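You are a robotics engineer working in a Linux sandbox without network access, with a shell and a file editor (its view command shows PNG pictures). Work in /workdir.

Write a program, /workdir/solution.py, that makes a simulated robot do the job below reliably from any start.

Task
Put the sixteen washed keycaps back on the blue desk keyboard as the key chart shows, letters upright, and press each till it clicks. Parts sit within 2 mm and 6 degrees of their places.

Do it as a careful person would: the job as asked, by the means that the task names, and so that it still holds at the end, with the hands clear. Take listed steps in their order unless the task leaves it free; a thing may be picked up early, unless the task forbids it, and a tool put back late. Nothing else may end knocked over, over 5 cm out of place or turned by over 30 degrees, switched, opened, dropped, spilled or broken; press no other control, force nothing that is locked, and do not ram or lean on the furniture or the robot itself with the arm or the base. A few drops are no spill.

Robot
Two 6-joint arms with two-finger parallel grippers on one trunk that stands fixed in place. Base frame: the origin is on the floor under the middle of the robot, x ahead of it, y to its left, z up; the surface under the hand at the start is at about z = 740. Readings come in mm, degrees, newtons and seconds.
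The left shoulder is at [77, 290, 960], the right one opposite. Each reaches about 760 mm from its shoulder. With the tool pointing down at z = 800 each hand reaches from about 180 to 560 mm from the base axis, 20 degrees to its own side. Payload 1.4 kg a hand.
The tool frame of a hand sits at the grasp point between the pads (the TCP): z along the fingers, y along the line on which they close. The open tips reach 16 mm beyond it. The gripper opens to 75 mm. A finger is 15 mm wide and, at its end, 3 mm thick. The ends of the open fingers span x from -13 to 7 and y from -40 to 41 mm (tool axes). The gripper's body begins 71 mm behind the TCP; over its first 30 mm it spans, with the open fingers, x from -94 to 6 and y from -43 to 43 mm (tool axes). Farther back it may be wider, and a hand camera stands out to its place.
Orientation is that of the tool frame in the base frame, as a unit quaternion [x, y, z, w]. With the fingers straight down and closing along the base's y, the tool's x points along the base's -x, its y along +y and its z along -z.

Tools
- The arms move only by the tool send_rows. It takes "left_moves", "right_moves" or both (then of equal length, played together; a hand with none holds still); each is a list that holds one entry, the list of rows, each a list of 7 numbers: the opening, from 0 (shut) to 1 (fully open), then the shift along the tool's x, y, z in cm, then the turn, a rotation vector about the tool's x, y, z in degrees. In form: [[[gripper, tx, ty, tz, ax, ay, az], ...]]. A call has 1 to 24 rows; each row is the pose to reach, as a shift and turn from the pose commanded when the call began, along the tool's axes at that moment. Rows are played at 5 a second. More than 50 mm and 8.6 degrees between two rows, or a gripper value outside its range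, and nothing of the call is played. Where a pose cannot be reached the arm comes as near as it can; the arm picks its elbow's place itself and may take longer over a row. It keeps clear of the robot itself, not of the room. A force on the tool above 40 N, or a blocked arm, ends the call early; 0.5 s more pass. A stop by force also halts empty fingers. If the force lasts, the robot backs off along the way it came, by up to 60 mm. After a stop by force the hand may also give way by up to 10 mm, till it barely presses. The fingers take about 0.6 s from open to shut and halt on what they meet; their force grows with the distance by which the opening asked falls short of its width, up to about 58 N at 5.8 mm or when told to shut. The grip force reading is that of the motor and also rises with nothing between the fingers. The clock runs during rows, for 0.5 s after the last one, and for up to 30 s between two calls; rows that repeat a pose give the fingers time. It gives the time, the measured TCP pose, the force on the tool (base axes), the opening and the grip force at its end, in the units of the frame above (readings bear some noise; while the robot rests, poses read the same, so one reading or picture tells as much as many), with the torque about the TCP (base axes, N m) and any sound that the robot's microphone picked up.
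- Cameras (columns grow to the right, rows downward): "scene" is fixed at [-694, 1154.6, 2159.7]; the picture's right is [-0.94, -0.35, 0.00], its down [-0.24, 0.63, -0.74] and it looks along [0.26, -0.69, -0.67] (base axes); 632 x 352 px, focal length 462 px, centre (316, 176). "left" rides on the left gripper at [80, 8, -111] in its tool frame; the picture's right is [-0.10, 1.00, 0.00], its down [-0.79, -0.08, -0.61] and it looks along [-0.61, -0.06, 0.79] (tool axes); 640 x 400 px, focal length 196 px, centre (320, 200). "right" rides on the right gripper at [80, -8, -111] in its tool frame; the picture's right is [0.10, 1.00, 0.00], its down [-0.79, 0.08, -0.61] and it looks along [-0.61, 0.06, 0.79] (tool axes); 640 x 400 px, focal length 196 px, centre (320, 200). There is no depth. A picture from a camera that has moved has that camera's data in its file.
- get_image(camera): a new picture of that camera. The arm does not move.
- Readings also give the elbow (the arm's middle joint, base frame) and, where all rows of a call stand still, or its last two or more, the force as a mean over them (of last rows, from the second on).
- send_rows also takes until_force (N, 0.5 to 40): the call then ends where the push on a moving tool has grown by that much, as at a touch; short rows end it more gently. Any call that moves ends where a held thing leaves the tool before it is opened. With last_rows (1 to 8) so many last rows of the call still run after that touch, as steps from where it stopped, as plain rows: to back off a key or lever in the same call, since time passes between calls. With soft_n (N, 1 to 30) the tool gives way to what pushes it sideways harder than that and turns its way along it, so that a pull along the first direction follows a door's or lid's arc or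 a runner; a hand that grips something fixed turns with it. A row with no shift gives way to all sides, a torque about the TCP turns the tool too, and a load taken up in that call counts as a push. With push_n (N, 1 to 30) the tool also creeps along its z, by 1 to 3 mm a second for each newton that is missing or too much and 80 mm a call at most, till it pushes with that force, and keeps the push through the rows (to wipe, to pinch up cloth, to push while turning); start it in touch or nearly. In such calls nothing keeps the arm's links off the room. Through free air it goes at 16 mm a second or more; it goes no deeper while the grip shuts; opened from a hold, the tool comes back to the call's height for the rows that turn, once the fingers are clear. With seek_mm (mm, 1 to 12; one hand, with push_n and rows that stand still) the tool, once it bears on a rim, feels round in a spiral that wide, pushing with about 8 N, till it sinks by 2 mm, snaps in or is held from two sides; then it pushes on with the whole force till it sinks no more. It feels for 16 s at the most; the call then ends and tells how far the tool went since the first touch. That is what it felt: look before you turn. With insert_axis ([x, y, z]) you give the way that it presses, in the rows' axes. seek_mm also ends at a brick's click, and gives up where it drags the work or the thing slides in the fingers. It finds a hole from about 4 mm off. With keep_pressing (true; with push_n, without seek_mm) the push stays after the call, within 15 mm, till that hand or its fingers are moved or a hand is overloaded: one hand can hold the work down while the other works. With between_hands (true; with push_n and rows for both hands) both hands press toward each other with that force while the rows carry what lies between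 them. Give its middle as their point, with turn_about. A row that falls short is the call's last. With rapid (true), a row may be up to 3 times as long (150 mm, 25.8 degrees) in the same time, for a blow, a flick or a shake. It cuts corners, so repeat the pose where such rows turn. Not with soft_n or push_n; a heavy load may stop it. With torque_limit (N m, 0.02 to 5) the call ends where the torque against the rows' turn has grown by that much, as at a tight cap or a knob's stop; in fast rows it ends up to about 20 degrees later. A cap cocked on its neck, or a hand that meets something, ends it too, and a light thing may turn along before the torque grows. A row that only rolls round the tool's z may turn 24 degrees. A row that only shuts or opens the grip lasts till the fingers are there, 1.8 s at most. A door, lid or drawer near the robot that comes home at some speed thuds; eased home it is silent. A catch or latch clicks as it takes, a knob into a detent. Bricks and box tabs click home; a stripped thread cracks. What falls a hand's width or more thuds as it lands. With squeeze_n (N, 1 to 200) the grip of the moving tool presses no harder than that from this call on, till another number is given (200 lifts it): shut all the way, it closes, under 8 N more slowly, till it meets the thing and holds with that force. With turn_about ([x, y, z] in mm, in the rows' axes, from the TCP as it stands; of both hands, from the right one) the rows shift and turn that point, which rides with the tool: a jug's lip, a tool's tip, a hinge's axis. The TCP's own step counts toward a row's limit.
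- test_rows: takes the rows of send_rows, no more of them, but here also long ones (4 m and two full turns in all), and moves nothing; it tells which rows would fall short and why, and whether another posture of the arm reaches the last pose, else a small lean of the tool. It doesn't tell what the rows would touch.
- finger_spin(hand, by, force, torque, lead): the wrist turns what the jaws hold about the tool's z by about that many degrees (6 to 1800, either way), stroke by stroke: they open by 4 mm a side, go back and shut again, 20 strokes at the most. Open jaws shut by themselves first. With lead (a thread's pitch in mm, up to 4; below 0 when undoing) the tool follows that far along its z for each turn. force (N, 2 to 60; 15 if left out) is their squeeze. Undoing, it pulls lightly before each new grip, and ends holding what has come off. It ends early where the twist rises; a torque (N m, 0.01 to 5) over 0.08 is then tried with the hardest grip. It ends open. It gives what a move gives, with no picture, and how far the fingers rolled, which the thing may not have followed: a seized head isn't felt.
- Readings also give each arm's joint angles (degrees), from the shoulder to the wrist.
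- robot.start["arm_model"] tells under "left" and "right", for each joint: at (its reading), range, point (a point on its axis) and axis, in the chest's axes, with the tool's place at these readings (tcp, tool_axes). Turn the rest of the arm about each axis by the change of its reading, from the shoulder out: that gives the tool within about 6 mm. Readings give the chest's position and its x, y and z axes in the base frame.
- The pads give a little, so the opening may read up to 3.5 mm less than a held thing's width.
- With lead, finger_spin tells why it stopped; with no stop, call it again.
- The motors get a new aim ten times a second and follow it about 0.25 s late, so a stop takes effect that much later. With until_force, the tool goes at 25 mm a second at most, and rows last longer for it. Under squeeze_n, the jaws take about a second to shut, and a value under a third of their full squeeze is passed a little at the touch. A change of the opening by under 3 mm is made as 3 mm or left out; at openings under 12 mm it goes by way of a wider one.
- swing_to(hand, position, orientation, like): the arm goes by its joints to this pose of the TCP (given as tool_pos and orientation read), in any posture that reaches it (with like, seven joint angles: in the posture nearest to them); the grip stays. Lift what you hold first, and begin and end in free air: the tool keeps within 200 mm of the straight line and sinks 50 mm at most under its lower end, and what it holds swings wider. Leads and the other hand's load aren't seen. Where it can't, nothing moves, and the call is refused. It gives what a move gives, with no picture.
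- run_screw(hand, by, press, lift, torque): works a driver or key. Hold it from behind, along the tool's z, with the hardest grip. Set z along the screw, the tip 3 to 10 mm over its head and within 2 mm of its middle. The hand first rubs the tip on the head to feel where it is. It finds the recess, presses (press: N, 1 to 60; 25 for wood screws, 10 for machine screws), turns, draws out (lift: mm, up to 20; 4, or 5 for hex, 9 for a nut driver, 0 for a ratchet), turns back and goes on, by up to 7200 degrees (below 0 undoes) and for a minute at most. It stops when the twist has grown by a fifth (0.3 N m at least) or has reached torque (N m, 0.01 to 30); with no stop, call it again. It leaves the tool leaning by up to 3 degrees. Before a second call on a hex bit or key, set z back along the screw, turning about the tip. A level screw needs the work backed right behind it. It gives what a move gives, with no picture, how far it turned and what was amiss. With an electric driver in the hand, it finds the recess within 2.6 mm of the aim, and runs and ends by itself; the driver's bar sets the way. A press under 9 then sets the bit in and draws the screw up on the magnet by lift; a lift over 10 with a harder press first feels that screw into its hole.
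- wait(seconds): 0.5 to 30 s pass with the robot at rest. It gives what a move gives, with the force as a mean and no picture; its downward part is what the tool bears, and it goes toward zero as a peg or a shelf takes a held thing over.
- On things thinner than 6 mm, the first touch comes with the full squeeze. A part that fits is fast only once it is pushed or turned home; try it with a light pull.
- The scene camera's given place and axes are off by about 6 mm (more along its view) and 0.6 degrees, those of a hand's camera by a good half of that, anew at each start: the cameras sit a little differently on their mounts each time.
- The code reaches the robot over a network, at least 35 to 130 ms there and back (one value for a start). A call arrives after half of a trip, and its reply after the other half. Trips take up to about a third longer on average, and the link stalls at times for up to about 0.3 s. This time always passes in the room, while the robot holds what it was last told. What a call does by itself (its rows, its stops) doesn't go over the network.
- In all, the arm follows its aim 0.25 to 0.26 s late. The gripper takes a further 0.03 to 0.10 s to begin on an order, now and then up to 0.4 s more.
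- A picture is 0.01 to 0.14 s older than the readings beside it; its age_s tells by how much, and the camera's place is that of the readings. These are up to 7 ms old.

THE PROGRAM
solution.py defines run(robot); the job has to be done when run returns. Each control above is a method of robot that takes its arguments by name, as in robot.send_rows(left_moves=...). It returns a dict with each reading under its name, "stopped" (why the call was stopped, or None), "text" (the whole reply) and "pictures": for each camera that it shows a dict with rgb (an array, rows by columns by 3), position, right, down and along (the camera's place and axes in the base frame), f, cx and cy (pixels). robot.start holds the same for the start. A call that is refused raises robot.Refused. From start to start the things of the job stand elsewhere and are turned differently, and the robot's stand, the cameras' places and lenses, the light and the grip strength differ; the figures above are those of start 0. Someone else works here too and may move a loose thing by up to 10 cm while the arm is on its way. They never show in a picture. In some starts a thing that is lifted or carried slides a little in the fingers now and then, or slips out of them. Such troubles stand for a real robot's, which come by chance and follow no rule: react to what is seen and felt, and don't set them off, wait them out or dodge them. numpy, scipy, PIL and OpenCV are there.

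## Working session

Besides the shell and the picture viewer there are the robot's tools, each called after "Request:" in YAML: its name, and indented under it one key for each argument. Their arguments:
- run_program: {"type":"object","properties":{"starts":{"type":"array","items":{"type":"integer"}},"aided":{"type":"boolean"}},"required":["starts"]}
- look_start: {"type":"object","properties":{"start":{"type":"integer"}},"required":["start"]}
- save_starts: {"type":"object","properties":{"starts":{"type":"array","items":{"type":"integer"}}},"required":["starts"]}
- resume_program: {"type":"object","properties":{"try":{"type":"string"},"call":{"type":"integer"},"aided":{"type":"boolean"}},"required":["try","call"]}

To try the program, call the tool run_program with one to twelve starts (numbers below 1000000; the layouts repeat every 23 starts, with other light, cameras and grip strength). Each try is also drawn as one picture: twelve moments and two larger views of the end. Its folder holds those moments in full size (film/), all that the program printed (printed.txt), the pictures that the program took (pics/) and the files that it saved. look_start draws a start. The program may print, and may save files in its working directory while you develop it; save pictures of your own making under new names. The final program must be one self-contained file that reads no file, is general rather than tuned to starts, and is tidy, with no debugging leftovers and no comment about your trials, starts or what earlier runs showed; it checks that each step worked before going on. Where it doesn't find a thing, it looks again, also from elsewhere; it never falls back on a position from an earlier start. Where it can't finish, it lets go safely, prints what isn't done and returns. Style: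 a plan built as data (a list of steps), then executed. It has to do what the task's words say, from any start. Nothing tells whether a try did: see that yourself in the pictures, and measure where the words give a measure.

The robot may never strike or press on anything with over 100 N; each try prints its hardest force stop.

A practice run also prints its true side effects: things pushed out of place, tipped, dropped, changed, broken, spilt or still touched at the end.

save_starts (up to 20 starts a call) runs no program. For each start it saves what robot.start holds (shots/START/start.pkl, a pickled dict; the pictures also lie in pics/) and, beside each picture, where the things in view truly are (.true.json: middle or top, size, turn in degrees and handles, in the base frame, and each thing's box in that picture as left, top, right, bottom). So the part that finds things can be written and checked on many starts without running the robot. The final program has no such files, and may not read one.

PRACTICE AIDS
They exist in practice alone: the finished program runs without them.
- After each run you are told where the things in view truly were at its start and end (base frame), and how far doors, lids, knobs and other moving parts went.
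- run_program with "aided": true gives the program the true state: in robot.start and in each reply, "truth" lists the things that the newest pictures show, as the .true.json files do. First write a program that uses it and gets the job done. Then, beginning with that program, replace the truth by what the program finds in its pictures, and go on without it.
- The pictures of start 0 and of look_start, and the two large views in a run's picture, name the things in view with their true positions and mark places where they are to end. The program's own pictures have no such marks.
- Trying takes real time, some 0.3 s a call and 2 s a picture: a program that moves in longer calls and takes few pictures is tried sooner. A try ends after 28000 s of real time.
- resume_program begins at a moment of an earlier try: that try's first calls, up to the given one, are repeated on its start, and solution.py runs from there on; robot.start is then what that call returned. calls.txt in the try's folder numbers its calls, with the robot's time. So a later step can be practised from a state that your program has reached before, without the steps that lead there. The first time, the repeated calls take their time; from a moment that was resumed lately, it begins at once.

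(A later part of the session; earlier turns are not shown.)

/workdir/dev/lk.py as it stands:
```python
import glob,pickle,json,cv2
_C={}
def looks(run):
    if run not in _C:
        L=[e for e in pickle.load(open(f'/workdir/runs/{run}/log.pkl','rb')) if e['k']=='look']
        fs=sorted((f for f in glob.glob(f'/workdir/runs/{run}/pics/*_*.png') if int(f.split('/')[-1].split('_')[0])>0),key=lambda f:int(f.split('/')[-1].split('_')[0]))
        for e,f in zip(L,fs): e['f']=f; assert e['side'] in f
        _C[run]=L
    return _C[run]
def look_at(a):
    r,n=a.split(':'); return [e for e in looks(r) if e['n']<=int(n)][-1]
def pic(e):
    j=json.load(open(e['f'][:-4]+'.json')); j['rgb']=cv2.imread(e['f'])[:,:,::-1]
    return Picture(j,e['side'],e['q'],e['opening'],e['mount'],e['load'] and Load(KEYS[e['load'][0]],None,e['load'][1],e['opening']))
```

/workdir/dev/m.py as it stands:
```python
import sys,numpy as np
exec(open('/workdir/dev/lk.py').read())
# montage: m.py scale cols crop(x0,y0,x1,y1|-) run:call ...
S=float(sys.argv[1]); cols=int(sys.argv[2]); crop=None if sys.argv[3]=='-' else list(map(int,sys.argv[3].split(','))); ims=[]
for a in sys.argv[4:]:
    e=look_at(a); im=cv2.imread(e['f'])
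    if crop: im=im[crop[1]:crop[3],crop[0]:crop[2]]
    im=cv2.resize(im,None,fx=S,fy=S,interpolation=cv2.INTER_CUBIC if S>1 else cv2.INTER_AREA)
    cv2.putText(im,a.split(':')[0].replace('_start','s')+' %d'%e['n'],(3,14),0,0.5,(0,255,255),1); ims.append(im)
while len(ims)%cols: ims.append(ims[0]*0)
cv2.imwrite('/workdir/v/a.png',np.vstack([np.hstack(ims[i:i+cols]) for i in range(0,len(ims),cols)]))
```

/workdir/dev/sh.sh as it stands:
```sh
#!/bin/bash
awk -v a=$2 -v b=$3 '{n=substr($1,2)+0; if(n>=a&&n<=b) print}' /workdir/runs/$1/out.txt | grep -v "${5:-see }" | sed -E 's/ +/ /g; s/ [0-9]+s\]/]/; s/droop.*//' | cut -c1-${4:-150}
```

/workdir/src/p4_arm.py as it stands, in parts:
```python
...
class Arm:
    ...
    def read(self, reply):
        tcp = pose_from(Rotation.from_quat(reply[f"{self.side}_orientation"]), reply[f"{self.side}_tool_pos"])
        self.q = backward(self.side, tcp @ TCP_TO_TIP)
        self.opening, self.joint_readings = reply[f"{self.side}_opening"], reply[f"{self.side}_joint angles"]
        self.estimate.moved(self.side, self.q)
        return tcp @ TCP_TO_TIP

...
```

Request:
run_program:
  starts: [3,4,8,9,12,16,20,21]
  aided: true

```text
start 3: the program ran to its end; ended at 1847 s after 789 calls; force stops 0; side effects: none; picture: runs/023_start3/film.png
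truly, at the start (base frame, mm): blue desk keyboard middle [417.0, 1.0, 753.0], turned -90.0 degrees; three keycap middle [217.0, -55.0, 745.0], turned -117.0 degrees; seven keycap middle [585.0, 22.0, 745.0], turned 131.0 degrees; back keycap middle [582.0, -154.0, 745.0], turned 110.0 degrees; tab keycap middle [217.0, 17.0, 745.0], turned 179.0 degrees; letter w keycap middle [336.0, -309.0, 745.0], turned 26.0 degrees; letter r keycap middle [301.0, 18.0, 745.0], turned 87.0 degrees; letter y keycap middle [234.0, 60.0, 745.0], turned -81.0 degrees; letter p keycap middle [407.0, -339.0, 745.0], turned -21.0 degrees; letter d keycap middle [295.0, 77.0, 745.0], turned 153.0 degrees; letter g keycap middle [448.0, -239.0, 745.0], turned 78.0 degrees; letter k keycap middle [579.0, -90.0, 745.0], turned -53.0 degrees; enter keycap middle [309.0, -140.0, 745.0], turned 173.0 degrees; letter c keycap middle [234.0, 233.0, 745.0], turned -130.0 degrees; letter b keycap middle [516.0, 158.0, 745.0], turned 131.0 degrees; letter m keycap middle [637.0, 200.0, 745.0], turned -65.0 degrees
truly, at the end (base frame, mm): blue desk keyboard middle [407.0, 0.0, 753.0], turned -91.0 degrees; three keycap middle [447.0, 75.0, 761.0], turned -91.0 degrees; seven keycap middle [445.0, -1.0, 761.0], turned -91.0 degrees; back keycap middle [442.0, -125.0, 761.0], turned -92.0 degrees; tab keycap middle [429.0, 128.0, 761.0], turned -91.0 degrees; letter w keycap middle [428.0, 85.0, 761.0], turned -92.0 degrees; letter r keycap middle [427.0, 47.0, 761.0], turned -89.0 degrees; letter y keycap middle [426.0, 9.0, 761.0], turned -92.0 degrees; letter p keycap middle [424.0, -67.0, 761.0], turned -92.0 degrees; letter d keycap middle [408.0, 62.0, 761.0], turned -91.0 degrees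; letter g keycap middle [408.0, 24.0, 761.0], turned -91.0 degrees; letter k keycap middle [406.0, -33.0, 761.0], turned -91.0 degrees; enter keycap middle [404.0, -121.0, 761.0], turned -92.0 degrees; letter c keycap middle [389.0, 53.0, 761.0], turned -91.0 degrees; letter b keycap middle [388.0, 15.0, 761.0], turned -91.0 degrees; letter m keycap middle [387.0, -23.0, 761.0], turned -92.0 degrees
not done: []

start 4: the program ran to its end; ended at 2967 s after 1212 calls; force stops 1, the hardest at 40 N; side effects: none; picture: runs/023_start4/film.png
truly, at the start (base frame, mm): blue desk keyboard middle [289.0, 2.0, 753.0], turned 38.0 degrees; three keycap middle [301.0, -249.0, 745.0], turned 63.0 degrees; seven keycap middle [595.0, 0.0, 745.0], turned 105.0 degrees; back keycap middle [386.0, -188.0, 745.0], turned 16.0 degrees; tab keycap middle [437.0, -388.0, 745.0], turned 55.0 degrees; letter w keycap middle [513.0, -220.0, 745.0], turned -95.0 degrees; letter r keycap middle [576.0, 351.0, 745.0], turned 115.0 degrees; letter y keycap middle [514.0, 237.0, 745.0], turned 151.0 degrees; letter p keycap middle [252.0, -166.0, 745.0], turned -77.0 degrees; letter d keycap middle [490.0, 304.0, 745.0], turned -115.0 degrees; letter k keycap middle [246.0, -204.0, 745.0], turned -63.0 degrees; enter keycap middle [495.0, 137.0, 745.0], turned -103.0 degrees; letter c keycap middle [528.0, 46.0, 745.0], turned -103.0 degrees; letter b keycap middle [443.0, -309.0, 745.0], turned -151.0 degrees; letter m keycap middle [442.0, 256.0, 745.0], turned 94.0 degrees; space bar middle [504.0, -45.0, 745.0], turned -135.0 degrees
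truly, at the end (base frame, mm): blue desk keyboard middle [289.0, 19.0, 753.0], turned 36.0 degrees; three keycap middle [205.0, 5.0, 761.0], turned 36.0 degrees; seven keycap middle [266.0, 50.0, 761.0], turned 36.0 degrees; back keycap middle [366.0, 123.0, 761.0], turned 36.0 degrees; tab keycap middle [457.0, -8.0, 745.0], turned 128.0 degrees; letter w keycap middle [208.0, -16.0, 761.0], turned 38.0 degrees; letter r keycap middle [239.0, 6.0, 761.0], turned 35.0 degrees; letter y keycap middle [270.0, 29.0, 761.0], turned 36.0 degrees; letter p keycap middle [332.0, 73.0, 762.0], turned 34.0 degrees; letter d keycap middle [239.0, -17.0, 761.0], turned 34.0 degrees; letter g keycap middle [269.0, 5.0, 761.0], turned 36.0 degrees; letter k keycap middle [316.0, 39.0, 761.0], turned 36.0 degrees; enter keycap middle [387.0, 90.0, 761.0], turned 36.0 degrees; letter c keycap middle [258.0, -27.0, 761.0], turned 37.0 degrees; letter b keycap middle [288.0, -5.0, 761.0], turned 36.0 degrees; letter m keycap middle [319.0, 18.0, 761.0], turned 37.0 degrees
seat ['Tab', inf]: it would not go home
seat ['Tab', inf]: it would not go home
not done: ['Tab']

start 8: the program ran to its end; ended at 2605 s after 1298 calls; force stops 0; side effects: none; picture: runs/023_start8/film.png
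truly, at the start (base frame, mm): blue desk keyboard middle [480.0, 46.0, 753.0], turned -91.0 degrees; three keycap middle [577.0, 75.0, 745.0], turned -160.0 degrees; seven keycap middle [477.0, 278.0, 745.0], turned -124.0 degrees; back keycap middle [293.0, -148.0, 745.0], turned -97.0 degrees; tab keycap middle [623.0, -58.0, 745.0], turned 148.0 degrees; letter w keycap middle [357.0, 37.0, 745.0], turned 22.0 degrees; letter r keycap middle [520.0, 352.0, 745.0], turned -149.0 degrees; letter y keycap middle [657.0, 56.0, 745.0], turned 123.0 degrees; letter p keycap middle [520.0, -198.0, 745.0], turned -116.0 degrees; letter d keycap middle [629.0, 4.0, 745.0], turned -34.0 degrees; letter g keycap middle [317.0, -50.0, 745.0], turned -147.0 degrees; letter k keycap middle [460.0, -320.0, 745.0], turned 102.0 degrees; enter keycap middle [656.0, 193.0, 745.0], turned -17.0 degrees; letter c keycap middle [693.0, 113.0, 745.0], turned -122.0 degrees; letter b keycap middle [318.0, -98.0, 745.0], turned -103.0 degrees; letter m keycap middle [297.0, 225.0, 745.0], turned 59.0 degrees
truly, at the end (base frame, mm): blue desk keyboard middle [583.0, 13.0, 760.0], turned -107.0 degrees; seven keycap middle [619.0, 2.0, 769.0], turned -107.0 degrees; tab keycap middle [637.0, 130.0, 775.0], turned -105.0 degrees; letter w keycap middle [625.0, 90.0, 772.0], turned -106.0 degrees; letter p keycap middle [582.0, -56.0, 765.0], turned -107.0 degrees; letter g keycap middle [589.0, 36.0, 769.0], turned -107.0 degrees; letter k keycap middle [573.0, -19.0, 766.0], turned -107.0 degrees; enter keycap middle [642.0, 157.0, 745.0], turned 6.0 degrees; letter b keycap middle [568.0, 32.0, 768.0], turned -107.0 degrees; letter m keycap middle [557.0, -4.0, 766.0], turned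 -106.0 degrees; space bar middle [549.0, 35.0, 768.0], turned 74.0 degrees; green lithium cell middle [458.0, 460.0, 754.0], turned 180.0 degrees; green lithium cell middle [458.0, 410.0, 754.0], turned 0.0 degrees; green lithium cell middle [458.0, 510.0, 754.0], turned 180.0 degrees; pink cell rest middle [458.0, 460.0, 744.0], turned -90.0 degrees; green guard board middle [556.0, 465.0, 754.0], turned -90.0 degrees
seat ['Enter', inf]: it is not to be seen
seat ['Y', inf]: it is not to be seen
seat ['D', inf]: no hand can bring it to its stem
seat ['C', inf]: it is not to be seen
seat ['3', inf]: no hand can bring it to its stem
seat ['Tab', inf]: it is not to be seen
seat ['Enter', inf]: no hand can bring it to its stem
seat ['W', inf]: it is not to be seen
seat ['Y', inf]: it is not to be seen
seat ['D', inf]: no hand can bring it to its stem
seat ['C', inf]: it is not to be seen
seat ['3', inf]: no hand can bring it to its stem
not done: ['Tab', 'Enter', 'W', 'Y', 'D', 'C', '3']

start 9: the program ran to its end; ended at 1749 s after 728 calls; force stops 0; side effects: none; picture: runs/023_start9/film.png
truly, at the start (base frame, mm): blue desk keyboard middle [428.0, -19.0, 753.0], turned -90.0 degrees; three keycap middle [320.0, -181.0, 745.0], turned -167.0 degrees; seven keycap middle [338.0, -84.0, 745.0], turned 75.0 degrees; back keycap middle [497.0, -370.0, 745.0], turned 158.0 degrees; tab keycap middle [606.0, -275.0, 745.0], turned 15.0 degrees; letter w keycap middle [400.0, -349.0, 745.0], turned 13.0 degrees; letter r keycap middle [575.0, 35.0, 745.0], turned 157.0 degrees; letter y keycap middle [606.0, 172.0, 745.0], turned -141.0 degrees; letter p keycap middle [308.0, -40.0, 745.0], turned 161.0 degrees; letter d keycap middle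 [270.0, -41.0, 745.0], turned 80.0 degrees; letter g keycap middle [277.0, -234.0, 745.0], turned 14.0 degrees; letter k keycap middle [436.0, -226.0, 745.0], turned -161.0 degrees; enter keycap middle [490.0, 194.0, 745.0], turned -159.0 degrees; letter c keycap middle [566.0, 205.0, 745.0], turned 106.0 degrees; letter b keycap middle [555.0, -197.0, 745.0], turned -149.0 degrees; letter m keycap middle [301.0, -119.0, 745.0], turned -166.0 degrees
truly, at the end (base frame, mm): blue desk keyboard middle [353.0, -36.0, 753.0], turned -109.0 degrees; three keycap middle [414.0, 24.0, 761.0], turned -110.0 degrees; seven keycap middle [389.0, -48.0, 761.0], turned -110.0 degrees; back keycap middle [347.0, -165.0, 761.0], turned -109.0 degrees; tab keycap middle [413.0, 79.0, 761.0], turned -110.0 degrees; letter w keycap middle [399.0, 39.0, 761.0], turned -110.0 degrees; letter r keycap middle [386.0, 3.0, 761.0], turned -110.0 degrees; letter y keycap middle [374.0, -33.0, 761.0], turned -109.0 degrees; letter p keycap middle [348.0, -105.0, 761.0], turned -109.0 degrees; letter d keycap middle [373.0, 23.0, 761.0], turned -110.0 degrees; letter g keycap middle [361.0, -13.0, 761.0], turned -109.0 degrees; letter k keycap middle [342.0, -67.0, 761.0], turned -109.0 degrees; enter keycap middle [312.0, -150.0, 761.0], turned -110.0 degrees; letter c keycap middle [352.0, 20.0, 761.0], turned -110.0 degrees; letter b keycap middle [339.0, -16.0, 761.0], turned -109.0 degrees; letter m keycap middle [327.0, -52.0, 761.0], turned -109.0 degrees
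not done: []

start 12: the program ran to its end; ended at 2054 s after 885 calls; force stops 1, the hardest at 40 N; side effects: none; picture: runs/023_start12/film.png
truly, at the start (base frame, mm): blue desk keyboard middle [422.0, -50.0, 753.0], turned -90.0 degrees; three keycap middle [306.0, -244.0, 745.0], turned -151.0 degrees; seven keycap middle [263.0, 127.0, 745.0], turned 122.0 degrees; back keycap middle [559.0, -205.0, 745.0], turned -68.0 degrees; tab keycap middle [389.0, -249.0, 745.0], turned -69.0 degrees; letter w keycap middle [341.0, -346.0, 745.0], turned -136.0 degrees; letter r keycap middle [272.0, 176.0, 745.0], turned -128.0 degrees; letter y keycap middle [305.0, 122.0, 745.0], turned 162.0 degrees; letter p keycap middle [270.0, -78.0, 745.0], turned 166.0 degrees; letter d keycap middle [480.0, 227.0, 745.0], turned 145.0 degrees; letter g keycap middle [432.0, -257.0, 745.0], turned 55.0 degrees; letter k keycap middle [476.0, -263.0, 745.0], turned 146.0 degrees; enter keycap middle [517.0, -77.0, 745.0], turned 168.0 degrees; letter c keycap middle [314.0, -50.0, 745.0], turned 133.0 degrees; letter b keycap middle [245.0, -30.0, 745.0], turned -3.0 degrees; letter m keycap middle [611.0, 128.0, 745.0], turned -29.0 degrees
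truly, at the end (base frame, mm): blue desk keyboard middle [427.0, -72.0, 753.0], turned -93.0 degrees; three keycap middle [470.0, 2.0, 761.0], turned -94.0 degrees; seven keycap middle [466.0, -75.0, 761.0], turned -93.0 degrees; back keycap middle [459.0, -198.0, 761.0], turned -93.0 degrees; tab keycap middle [453.0, 55.0, 761.0], turned -93.0 degrees; letter w keycap middle [451.0, 12.0, 761.0], turned -93.0 degrees; letter r keycap middle [449.0, -26.0, 761.0], turned -93.0 degrees; letter y keycap middle [447.0, -64.0, 761.0], turned -93.0 degrees; letter p keycap middle [443.0, -140.0, 761.0], turned -94.0 degrees; letter d keycap middle [431.0, -11.0, 761.0], turned -93.0 degrees; letter g keycap middle [429.0, -49.0, 761.0], turned -94.0 degrees; letter k keycap middle [426.0, -106.0, 761.0], turned -94.0 degrees; enter keycap middle [421.0, -194.0, 761.0], turned -93.0 degrees; letter c keycap middle [411.0, -19.0, 761.0], turned -94.0 degrees; letter b keycap middle [409.0, -57.0, 761.0], turned -93.0 degrees; letter m keycap middle [407.0, -95.0, 761.0], turned -93.0 degrees
not done: []

start 16: the program ran to its end; ended at 2904 s after 1401 calls; force stops 1, the hardest at 40 N; side effects: none; picture: runs/023_start16/film.png
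truly, at the start (base frame, mm): blue desk keyboard middle [522.0, -115.0, 753.0], turned -89.0 degrees; three keycap middle [415.0, -284.0, 745.0], turned -28.0 degrees; seven keycap middle [676.0, -12.0, 745.0], turned -49.0 degrees; back keycap middle [429.0, 20.0, 745.0], turned -31.0 degrees; tab keycap middle [391.0, -131.0, 745.0], turned -160.0 degrees; letter w keycap middle [632.0, -44.0, 745.0], turned -122.0 degrees; letter r keycap middle [670.0, -63.0, 745.0], turned -88.0 degrees; letter y keycap middle [272.0, -31.0, 745.0], turned -54.0 degrees; letter p keycap middle [454.0, -405.0, 745.0], turned -20.0 degrees; letter d keycap middle [419.0, -58.0, 745.0], turned -140.0 degrees; letter g keycap middle [294.0, -292.0, 745.0], turned 13.0 degrees; letter k keycap middle [618.0, -301.0, 745.0], turned -28.0 degrees; enter keycap middle [545.0, 194.0, 745.0], turned -6.0 degrees; letter c keycap middle [295.0, 37.0, 745.0], turned 67.0 degrees; letter b keycap middle [651.0, -340.0, 745.0], turned 64.0 degrees; letter m keycap middle [454.0, 122.0, 745.0], turned 85.0 degrees
truly, at the end (base frame, mm): blue desk keyboard middle [509.0, -119.0, 753.0], turned -87.0 degrees; three keycap middle [543.0, -41.0, 761.0], turned -87.0 degrees; seven keycap middle [676.0, -12.0, 745.0], turned -49.0 degrees; back keycap middle [552.0, -241.0, 761.0], turned -87.0 degrees; tab keycap middle [522.0, 11.0, 761.0], turned -89.0 degrees; letter w keycap middle [524.0, -32.0, 761.0], turned -88.0 degrees; letter r keycap middle [525.0, -70.0, 761.0], turned -87.0 degrees; letter y keycap middle [527.0, -108.0, 761.0], turned -88.0 degrees; letter p keycap middle [531.0, -185.0, 761.0], turned -87.0 degrees; letter d keycap middle [506.0, -57.0, 761.0], turned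 -88.0 degrees; letter g keycap middle [508.0, -95.0, 761.0], turned -88.0 degrees; enter keycap middle [514.0, -240.0, 761.0], turned -88.0 degrees; letter c keycap middle [487.0, -67.0, 761.0], turned -87.0 degrees; letter b keycap middle [489.0, -105.0, 761.0], turned -87.0 degrees; letter m keycap middle [491.0, -143.0, 761.0], turned -87.0 degrees; space bar middle [606.0, -246.0, 745.0], turned 74.0 degrees
seat ['Space', inf]: it is not to be seen
seat ['K', inf]: it would not go home
CRASH

start 20: the program ran to its end; ended at 1550 s after 711 calls; force stops 0; side effects: none; picture: runs/023_start20/film.png
truly, at the start (base frame, mm): blue desk keyboard middle [440.0, -24.0, 753.0], turned -92.0 degrees; three keycap middle [434.0, -210.0, 745.0], turned -63.0 degrees; seven keycap middle [267.0, 93.0, 745.0], turned 14.0 degrees; back keycap middle [546.0, -145.0, 745.0], turned -139.0 degrees; tab keycap middle [548.0, 31.0, 745.0], turned 130.0 degrees; letter w keycap middle [317.0, -240.0, 745.0], turned 2.0 degrees; letter r keycap middle [209.0, 115.0, 745.0], turned 12.0 degrees; letter y keycap middle [205.0, 37.0, 745.0], turned -94.0 degrees; letter p keycap middle [271.0, -105.0, 745.0], turned 176.0 degrees; letter d keycap middle [523.0, 251.0, 745.0], turned -11.0 degrees; letter g keycap middle [344.0, -173.0, 745.0], turned -58.0 degrees; letter k keycap middle [342.0, -12.0, 745.0], turned 138.0 degrees; enter keycap middle [579.0, -69.0, 745.0], turned -33.0 degrees; letter c keycap middle [569.0, -21.0, 745.0], turned 126.0 degrees; letter m keycap middle [524.0, -23.0, 745.0], turned -12.0 degrees; space bar middle [618.0, 219.0, 745.0], turned -89.0 degrees
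truly, at the end (base frame, mm): blue desk keyboard middle [431.0, -29.0, 753.0], turned -90.0 degrees; three keycap middle [470.0, 47.0, 761.0], turned -90.0 degrees; seven keycap middle [469.0, -29.0, 761.0], turned -91.0 degrees; back keycap middle [469.0, -153.0, 761.0], turned -91.0 degrees; tab keycap middle [451.0, 99.0, 761.0], turned -89.0 degrees; letter w keycap middle [451.0, 57.0, 761.0], turned -90.0 degrees; letter r keycap middle [451.0, 18.0, 761.0], turned -90.0 degrees; letter y keycap middle [451.0, -20.0, 761.0], turned -90.0 degrees; letter p keycap middle [450.0, -96.0, 761.0], turned -90.0 degrees; letter d keycap middle [432.0, 33.0, 761.0], turned -90.0 degrees; letter g keycap middle [432.0, -5.0, 761.0], turned -90.0 degrees; letter k keycap middle [431.0, -62.0, 761.0], turned -91.0 degrees; enter keycap middle [431.0, -151.0, 761.0], turned -90.0 degrees; letter c keycap middle [413.0, 23.0, 761.0], turned -90.0 degrees; letter b keycap middle [412.0, -15.0, 761.0], turned -91.0 degrees; letter m keycap middle [412.0, -53.0, 761.0], turned -89.0 degrees
not done: []

start 21: the program ran to its end; ended at 1542 s after 706 calls; force stops 0; side effects: none; picture: runs/023_start21/film.png
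truly, at the start (base frame, mm): blue desk keyboard middle [304.0, 34.0, 753.0], turned -103.0 degrees; three keycap middle [416.0, -197.0, 745.0], turned 142.0 degrees; seven keycap middle [476.0, 117.0, 745.0], turned -103.0 degrees; back keycap middle [353.0, -396.0, 745.0], turned -150.0 degrees; letter w keycap middle [547.0, -302.0, 745.0], turned 116.0 degrees; letter r keycap middle [376.0, -185.0, 745.0], turned 36.0 degrees; letter y keycap middle [633.0, -93.0, 745.0], turned 112.0 degrees; letter p keycap middle [249.0, -361.0, 745.0], turned -77.0 degrees; letter d keycap middle [567.0, -121.0, 745.0], turned 176.0 degrees; letter g keycap middle [437.0, -341.0, 745.0], turned 99.0 degrees; letter k keycap middle [586.0, -170.0, 745.0], turned 147.0 degrees; enter keycap middle [344.0, -235.0, 745.0], turned -5.0 degrees; letter c keycap middle [516.0, -8.0, 745.0], turned 2.0 degrees; letter b keycap middle [447.0, -260.0, 745.0], turned -13.0 degrees; letter m keycap middle [497.0, 51.0, 745.0], turned 64.0 degrees; space bar middle [479.0, -87.0, 745.0], turned -53.0 degrees
truly, at the end (base frame, mm): blue desk keyboard middle [389.0, 17.0, 753.0], turned -88.0 degrees; three keycap middle [424.0, 95.0, 761.0], turned -88.0 degrees; seven keycap middle [427.0, 19.0, 761.0], turned -87.0 degrees; back keycap middle [432.0, -105.0, 761.0], turned -88.0 degrees; tab keycap middle [403.0, 146.0, 761.0], turned -87.0 degrees; letter w keycap middle [405.0, 104.0, 761.0], turned -88.0 degrees; letter r keycap middle [406.0, 66.0, 761.0], turned -88.0 degrees; letter y keycap middle [408.0, 27.0, 761.0], turned -88.0 degrees; letter p keycap middle [411.0, -49.0, 761.0], turned -87.0 degrees; letter d keycap middle [387.0, 79.0, 761.0], turned -88.0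 degrees; letter g keycap middle [388.0, 41.0, 761.0], turned -88.0 degrees; letter k keycap middle [391.0, -16.0, 761.0], turned -89.0 degrees; enter keycap middle [394.0, -104.0, 761.0], turned -88.0 degrees; letter c keycap middle [368.0, 69.0, 761.0], turned -87.0 degrees; letter b keycap middle [370.0, 31.0, 761.0], turned -88.0 degrees; letter m keycap middle [371.0, -7.0, 761.0], turned -88.0 degrees
not done: []
```

```bash
cd /workdir; python3 dev/sum.py $(ls runs | grep ^023) | cut -c1-330
```

```text
===== 023_start12 [885 2054s] done real 1497 missing []
Space@77: r27(FORCE@127)
Back@161: r-12>ins>sight(KBD@181)>put v1 r-12>ins OK
W@241: r12>ins(NOCLICK@283)>put r12>ins OK
G@451: r12>put r12>ins(NOCLICK@507)>put r12>ins OK
C@573: r12(AWAY@584) v4 l20>ins OK
B@627: r12>ins(NOCLICK@668)>put l12>ins OK
inspect@870: | plain 11
===== 023_start16 [1401 2904s] done real 2015 missing ['Space', 'K', '7']
Space@417:>drag>drag>drag>drag>drag>drag>drag v8 r-27>ins(SLIP@597) v31(UNSEEN@697)
W@765: l43(AWAY@781) v6 r43s-14>put(SLIP@829) v2 r33>ins OK
R@871:>drag v1 r38>ins OK
K@941: r33(gone) v10 r33(gone) v10 r33(gone) v10 r33(gone) v10 r33(gone) v10 r33(gone) v10 r33(gone) v10 r33(gone) v10 r33(gone) v10 r33(gone) v10 r33(gone) v10 r33(gone)(GIVEUP@1318)
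  File "solution.py", line 1778, in run
    try: _run(_Robot(robot))
         ~~~~^^^^^^^^^^^^^^^
  File "solution.py", line 1687, in run
    step(job, *arguments)
    ~~~~^^^^^^^^^^^^^^^^^
  File "solution.py", line 1721, in g
    try: r = f(s, *a, **k)
             ~^^^^^^^^^^^^
  File "solution.py", line 1659, in seat
    getattr(self, move.action)(arm, key, move)
    ~~~~~~~~~~~~~~~~~~~~~~~~~~^^^^^^^^^^^^^^^^
  File "solution.py", line 1721, in g
    try: r = f(s, *a, **k)
             ~^^^^^^^^^^^^
  File "solution.py", line 1617, in drag
    self.close_in(arm, key, move.grasp, height, (2.0, 1.5))
    ~~~~~~~~~~~~~^^^^^^^^^^^^^^^^^^^^^^^^^^^^^^^^^^^^^^^^^^
  File "solution.py", line 1457, in close_in
    arm.settle(shift(z=height) @ pick_pose(self.scene.pose(key.name), grasp), tolerance, 3)
    ~~~~~~~~~~^^^^^^^^^^^^^^^^^^^^^^^^^^^^^^^^^^^^^^^^^^^^^^^^^^^^^^^^^^^^^^^^^^^^^^^^^^^^^
  File "solution.py", line 1721, in g
    try: r = f(s, *a, **k)
             ~^^^^^^^^^^^^
  File "solution.py", line 1041, in settle
    self.shake(self.aim(T))
    ~~~~~~~~~~^^^^^^^^^^^^^
  File "solution.py", line 1036, in shake
    self.play([q, *swings, q], **options)
    ~~~~~~~~~^^^^^^^^^^^^^^^^^^^^^^^^^^^^
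  File "solution.py", line 964, in play
    reply = self.robot.send_rows(**self.rows(path[:24]), **options)
  File "solution.py", line 1706, in g
    if _S['n'] > MAXCALLS: raise RuntimeError('too many calls')
                           ^^^^^^^^^^^^^^^^^^^^^^^^^^^^^^^^^^^^
RuntimeError: too many calls
7@1379:>drag(FORCE@1389)>drag | plain 11
===== 023_start20 [711 1550s] done real 1142 missing []
Back@75: r12(GRIP@108) r12>ins OK
Space@473:>drag v1 l12>ins OK
inspect@696: | plain 14
===== 023_start21 [705 1542s] done real 1117 missing []
Space@124: r12(GRIP@148) r12>ins OK
B@397: r12>ins(NOCLICK@432)>put l12>ins(NOCLICK@475)>put l12>ins OK
3@531: r27>ins(SLID@549)>put l27>ins OK
inspect@695: | plain 13
===== 023_start3 [789 1847s] done real 1299 missing []
Enter@133: r12>ins>sight OK
P@225: r12(gone) v2 r12>ins OK
D@262: l12>ins(NOCLICK@298)>put r12>ins OK
B@438: l12>put l12>ins(NOCLICK@490)>put r12>ins OK
inspect@777: | plain 12
===== 023_start4 [1212 2967s] done real 1924 missing ['Tab']
R@228: l-12>ins(FORCE@246)>put l-12>put(TAKEN@268)>put r-20>ins OK
3@483: r-27>ins(the arm could not go there@505)>put
Tab@515:>drag>drag>drag>drag>drag>drag>drag>drag>drag>drag>drag>drag v11(GIVEUP@746)
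3@860: r-27>ins(the arm could not go there@881)>put r-27>ins OK
inspect@967: v2
Tab@973:>drag>drag>drag>drag>drag>drag>drag>drag>drag>drag>drag>drag v11(GIVEUP@1211) | plain 13
===== 023_start8 [1297 2605s] done real 1745 missing ['Tab', 'Enter', 'W', 'Y', 'D', 'C', '3']
Back@127: r12(gone) v1 r12>ins>sight(KBD@149)>put v2 r-12>ins OK
G@285: l12>ins(NOCLICK@325)>put l-12>ins OK
Enter@566: l33(stopped in row 14 (left hand): the arm w@568) l33(stopped in row 6 (left hand): the arm wa@570) l33(stopped in row 6 (left hand): the arm wa@572) l33(stopped in row 7 (left hand): the arm wa@574)>drag(stopped in row 24 (left hand): the arm w@576)>drag(stopped in row 12 (left hand): the held @579)>drag v21(UNSEEN@6
Y@661: l43s14(gone) v32(UNSEEN@775)
D@775:(no hand can bring it to its stem@775)
C@775: l47s14(gone) v31(UNSEEN@879)
3@879:(no hand can bring it to its stem@879)
inspect@879: v11
Tab@920: v25(UNSEEN@1005)
Enter@1005:(no hand can bring it to its stem@1005)
W@1005: v22(UNSEEN@1089)
Y@1089: v30(UNSEEN@1193)
D@1193:(no hand can bring it to its stem@1193)
C@1193: l43s14(gone) v31(UNSEEN@1296)
3@1296:(no hand can bring it to its stem@1296) | plain 9
===== 023_start9 [728 1749s] done real 1317 missing []
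D@213: l12>put l12>ins(NOCLICK@270)>put r12>ins OK
C@361: l-12>ins(SLIP@375) v1
7@466: l12(mv) r12>ins OK
Enter@540: l12>ins(the arm could not go there@563)>put r-12>ins OK
C@649: r38t102>put v1 r12>ins OK
inspect@706: | plain 12
```

```bash
cd /workdir && python3 - <<'E'
exec(open('/workdir/dev/lk.py').read())
last=None
for e in looks('023_start8'):
    t=e['truth'].get('keyboard')
    if t and (last is None or max(abs(a-b) for a,b in zip(t['centre'],last))>2): print(e['n'],e['step'],t['centre'],t['yaw'],t['tilt'],e['tip'][:3,3].round()); last=t['centre']
E
bash dev/sh.sh 023_start8 555 590 200; python3 dev/m.py 1 2 - 023_start8:565 023_start8:600
```

```text
4 None [480.0, 46.0, 753.0] -91.0 0 [261. 381. 844.]
196 W [477.0, 45.0, 753.0] -93.0 0 [358.  42. 791.]
289 G [469.0, 43.0, 753.0] -96.0 0 [318. -51. 791.]
363 K [458.0, 60.0, 753.0] -94.0 0 [ 459. -322.  794.]
584 Enter [588.0, 30.0, 761.0] -111.0 3 [672. 213. 788.]
599 Enter [583.0, 15.0, 760.0] -106.0 3 [481. 201. 825.]
[555] load [ 0.69 -0. ] 15.5
[558] settle False [0.82 0.88 0.4 ] 
[559] load [-0.02 0. ] 15.5
[560] settle True [ 0.83 0.44 -0.34] 
[561] push 6 off [ 0.36 -0.33 0.14] F [2.6, -1.4, 5.1] open 15.2 False
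[562] ! ['heard: snap']
[562] push 12 off [-0.09 -0.75 -1.59] F [-1.1, 0.9, 10.0] open 15.2 True
[563] OK Tab
[566] == seat Enter inf
[566] move 4.4 insert left p33 s0 w18 stem
[566] pick Enter left p33 s0 w18 [654. 197. 740.] -17 tilt 0
[568] ! ['stopped in row 14 (left hand): the arm was blocked (hand on something outside); the commanded pose is now the measured one']
[568] X hover_over Trouble stopped in row 14 (left hand): the arm was blocked (hand on something outside); the commanded pose is now the measured one
[569] move 6.4 insert left p33 s0 w18 stem
[569] pick Enter left p33 s0 w18 [654. 197. 740.] -17 tilt 0
[570] ! ['stopped in row 6 (left hand): the arm was blocked (hand on something outside); the commanded pose is now the measured one']
[570] X hover_over Trouble stopped in row 6 (left hand): the arm was blocked (hand on something outside); the commanded pose is now the measured one
[571] move 8.4 insert left p33 s0 w18 stem
[571] pick Enter left p33 s0 w18 [654. 197. 740.] -17 tilt 0
[572] ! ['stopped in row 6 (left hand): the arm was blocked (hand on something outside); the commanded pose is now the measured one']
[572] X hover_over Trouble stopped in row 6 (left hand): the arm was blocked (hand on something outside); the commanded pose is now the measured one
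[573] move 10.4 insert left p33 s0 w18 stem
[573] pick Enter left p33 s0 w18 [654. 197. 740.] -17 tilt 0
[574] ! ['stopped in row 7 (left hand): the arm was blocked (hand on something outside); the commanded pose is now the measured one']
[574] X hover_over Trouble stopped in row 7 (left hand): the arm was blocked (hand on something outside); the commanded pose is now the measured one
[575] move 6.2 drag left p30 s0 w0 ([600.0, 152.0, 740.0], 0)
[575] drag left p30 s0 w0 [654. 197.] [600. 152.]
[576] ! ['stopped in row 24 (left hand): the arm was blocked; the commanded pose is now the measured one']
[576] X hover_over Trouble stopped in row 24 (left hand): the arm was blocked; the commanded pose is now the measured one
[576] move 6.5 drag left p30 s0 w0 ([619.0, 258.0, 740.0], 0)
[576] drag left p30 s0 w0 [654. 197.] [619. 258.]
[577] anchor True
[579] ! ['heard: pop', 'stopped in row 12 (left hand): the held thing left the tool; the commanded pose is now the measured one']
[579] X hover_over Trouble stopped in row 12 (left hand): the held thing left the tool; the commanded pose is now the measured one
[579] move 8.2 drag left p30 s0 w0 ([600.0, 152.0, 740.0], 0)
[579] drag left p30 s0 w0 [654. 197.] [600. 152.]
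[580] anchor True
[585] settle True [-1.16 -1.06 -0.28] 
[589] settle False [2.31 0.38 1.35] 
```

View /workdir/v/a.png

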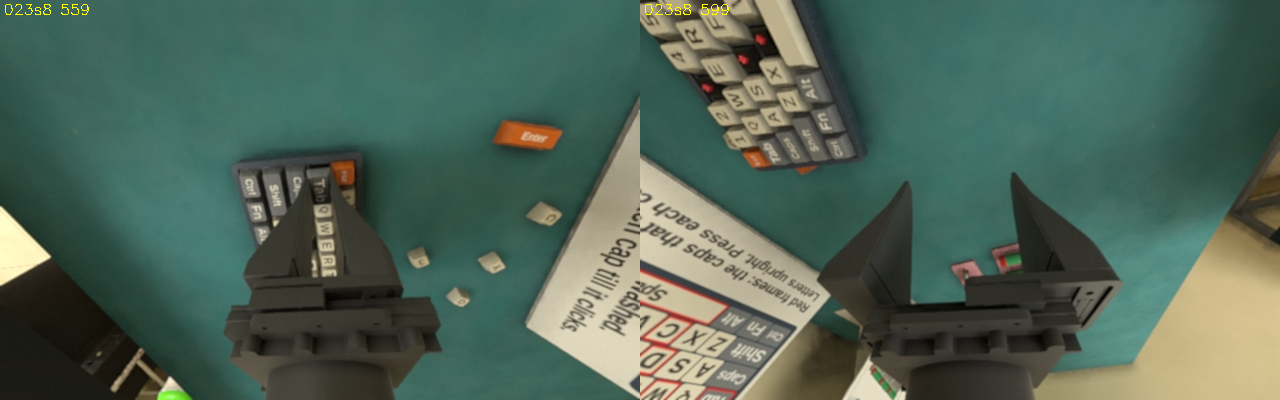

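```bash
cd /workdir && wc -l src/*.py && cat src/p4_arm.py
```

```text
  343 src/p1_base.py
  284 src/p2_vision.py
  236 src/p3_scene.py
  155 src/p4_arm.py
  268 src/p5_plan.py
  369 src/p6_job.py
 1655 total


# ---------------------------------------------------------------- moving an arm

FULL_OPENING = 75.0
STIFFNESS = np.array([80, 80, 80, 15, 10, 10])  # N m a radian
DITHER = np.array([0.45, 1.0, -0.75, 0.65, 0.7, 0.65])  # about each joint's play under friction
USUAL_DROOP = np.array([0.0, 0.0, -1.5])

Load = namedtuple("Load", "key grasp pose opening")  # pose: the cap's, in the tip's frame


def pose_from(rotation, position):
    T = np.eye(4)
    T[:3, :3], T[:3, 3] = rotation.as_matrix(), position
    return T


class Arm:
    """One arm with its gripper and camera."""

    def __init__(self, robot, side, estimate):
        self.robot, self.side, self.estimate = robot, side, estimate
        self.command = self.read(robot.start)
        self.asked_opening = self.opening
        self.command_known = True
        self.droop = USUAL_DROOP
        self.load = None
        self.clicked = False
        self.parked = False
        data = robot.start["pictures"][side]
        axes = Rotation.from_matrix(np.array([data["right"], data["down"], data["along"]]).T)
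        self.mount = inverse(self.command) @ pose_from(axes, data["position"])

    def read(self, reply):
        tcp = pose_from(Rotation.from_quat(reply[f"{self.side}_orientation"]), reply[f"{self.side}_tool_pos"])
        self.q = backward(self.side, tcp @ TCP_TO_TIP)
        self.opening, self.joint_readings = reply[f"{self.side}_opening"], reply[f"{self.side}_joint angles"]
        self.estimate.moved(self.side, self.q)
        return tcp @ TCP_TO_TIP

    def tip(self):
        return self.estimate.tip(self.side, self.q)

    def look(self):
        data = self.robot.get_image(camera=self.side)["pictures"][self.side]
        return Picture(data, self.side, self.q, self.opening, self.mount, self.load)

    def rows(self, postures):
        """The rows that lead from the commanded pose through these joint angles."""
        start = self.command @ inverse(TCP_TO_TIP)
        steps = (between(start, forward(self.side, q) @ inverse(TCP_TO_TIP)) for q in postures)
        grip = min(self.asked_opening / FULL_OPENING, 1.0)
        return {f"{self.side}_moves": [[[grip, *map(float, v[:3] / 10), *map(float, v[3:])] for v in steps]]}

    def play(self, postures, **options):
        """Pass through these joint angles, with rows between those that lie far apart."""
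        path, last = [], backward(self.side, self.command)
        for q in postures:
            step = between(forward(self.side, last), forward(self.side, q))
            count = math.ceil(max(length(step[:3]) / 42, length(step[3:]) / 7.5, np.abs(q - last).max() / 12, 1))
            path += [last + (q - last) * (i + 1) / count for i in range(count)]
            last = q
        self.parked = False
        try:
            reply = self.robot.send_rows(**self.rows(path[:24]), **options)
        except self.robot.Refused as refusal:
            raise Trouble(f"a move was refused: {refusal}") from refusal
        measured, text, end = self.read(reply), reply["text"], forward(self.side, path[:24][-1])
        self.clicked |= "snap" in text or "click" in text
        stopped = reply["stopped"] or "is now the measured one" in text
        self.command = measured if stopped else end
        self.command_known &= not (stopped or "out of reach" in text)
        if self.load and ("left the tool" in text or self.opening < 8):
            self.estimate.lose(self.load.key.name, self.tip() @ self.load.pose)
            self.load = None
            raise Moved("it slipped from the fingers")
        if stopped or ("out of reach" in text and length(between(measured, end)[:3]) > 50):
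            raise Trouble(reply["stopped"] or "the arm could not go there")
        if path[24:]:
            self.play(path[24:], **options)

    def anchor(self):
        """In free air, command the present pose anew: after a stop, the pose commanded is not known well."""
        tcp = forward(self.side, self.q) @ inverse(TCP_TO_TIP)
        with contextlib.suppress(self.robot.Refused):
            self.read(self.robot.swing_to(hand=self.side, position=tcp[:3, 3].tolist(), like=list(self.joint_readings),
                                          orientation=Rotation.from_matrix(tcp[:3, :3]).as_quat().tolist()))
            self.command, self.command_known, self.droop = tcp @ TCP_TO_TIP, True, USUAL_DROOP

    def set_opening(self, opening, **options):
        self.asked_opening = opening
        self.play([backward(self.side, self.command)] * 3, **options)

    def aim(self, T):
        """The joint angles to command for the tip to come to this pose."""
        return np.clip(self.estimate.joints(self.side, shift(*-self.droop) @ T), JOINT_LOW + 2, JOINT_HIGH - 1)

    def aimed(self, q):
        """The pose to which the tip comes when these joint angles are commanded."""
        return shift(*self.droop) @ self.estimate.tip(self.side, q)

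    def route(self, T, height, step=40.0):
        """Joint angles that lead up to `height`, over, and down to the pose T."""
        def raised(pose):
            return shift(z=max(0.0, height - pose[2, 3])) @ pose

        def straight(A, B):
            count = math.ceil(length(B[:3, 3] - A[:3, 3]) / step)
            return [self.aim(shift(*(A[:3, 3] - B[:3, 3]) * (1 - (i + 1) / count)) @ B) for i in range(count)]

        start = self.aimed(backward(self.side, self.command))
        begin, end = self.aim(raised(start)), self.aim(raised(T))
        span = between(raised(start), raised(T))
        count = math.ceil(max(length(span[:3]) / step, np.abs(end - begin).max() / 7, 1))
        over = []
        for i in range(1, count + 1):
            q = begin + (end - begin) * i / count
            pose = self.aimed(q)
            wanted = raised(start)[2, 3] + (raised(T)[2, 3] - raised(start)[2, 3]) * i / count
            levelled = self.aim(shift(z=wanted - pose[2, 3]) @ pose)
            over.append(levelled if joint_room(levelled) > 3 else q)
        return straight(start, raised(start)) + over + straight(raised(T), T)

    def travel(self, T, height=0.0, step=40.0):
        if not self.command_known and self.tip()[2, 3] > KEY_TOPS + 12:
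            self.anchor()
        self.play(self.route(T, height, step))

    def rise(self, height, step=10.0):
        """Straight up to this height, if the tip is below it."""
        if self.tip()[2, 3] < height - 3:
            self.travel(shift(z=height - self.tip()[2, 3]) @ self.tip(), step=step)

    def shake(self, q, amplitude=2.3, **options):
        """Command these joint angles with a fading dither, so that friction does not hold the joints back."""
        swings = [q + DITHER * (-1) ** i * a for i, a in enumerate(np.linspace(amplitude, 0.4, 12))]
        self.play([q, *swings, q], **options)

    def settle(self, T, tolerance, tries, point=(0, 0, 0)):
        """Bring a point of the hand to where it is at pose T, within this tolerance (level, vertical)."""
        for _ in range(tries):
            self.shake(self.aim(T))
            miss = apply(self.tip(), point) - apply(T, point)
            self.droop = np.clip(self.droop + miss * (0.7 if length(miss) > 3 else 0.35), -10, 10)
            if length(miss[:2]) < tolerance[0] and abs(miss[2]) < tolerance[1]:
                return True
        return False

    def push(self, T, force, **options):
        """Push straight down on what holds the tip at pose T."""
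        q = self.aim(T)
        _, J = jacobian(lambda angles: forward(self.side, angles)[2:3, 3], q, 0.01)
        give = -force * J[0] * math.degrees(1) ** 2 / 1000 / STIFFNESS
        self.shake(q + give, 1.3, **options)
```

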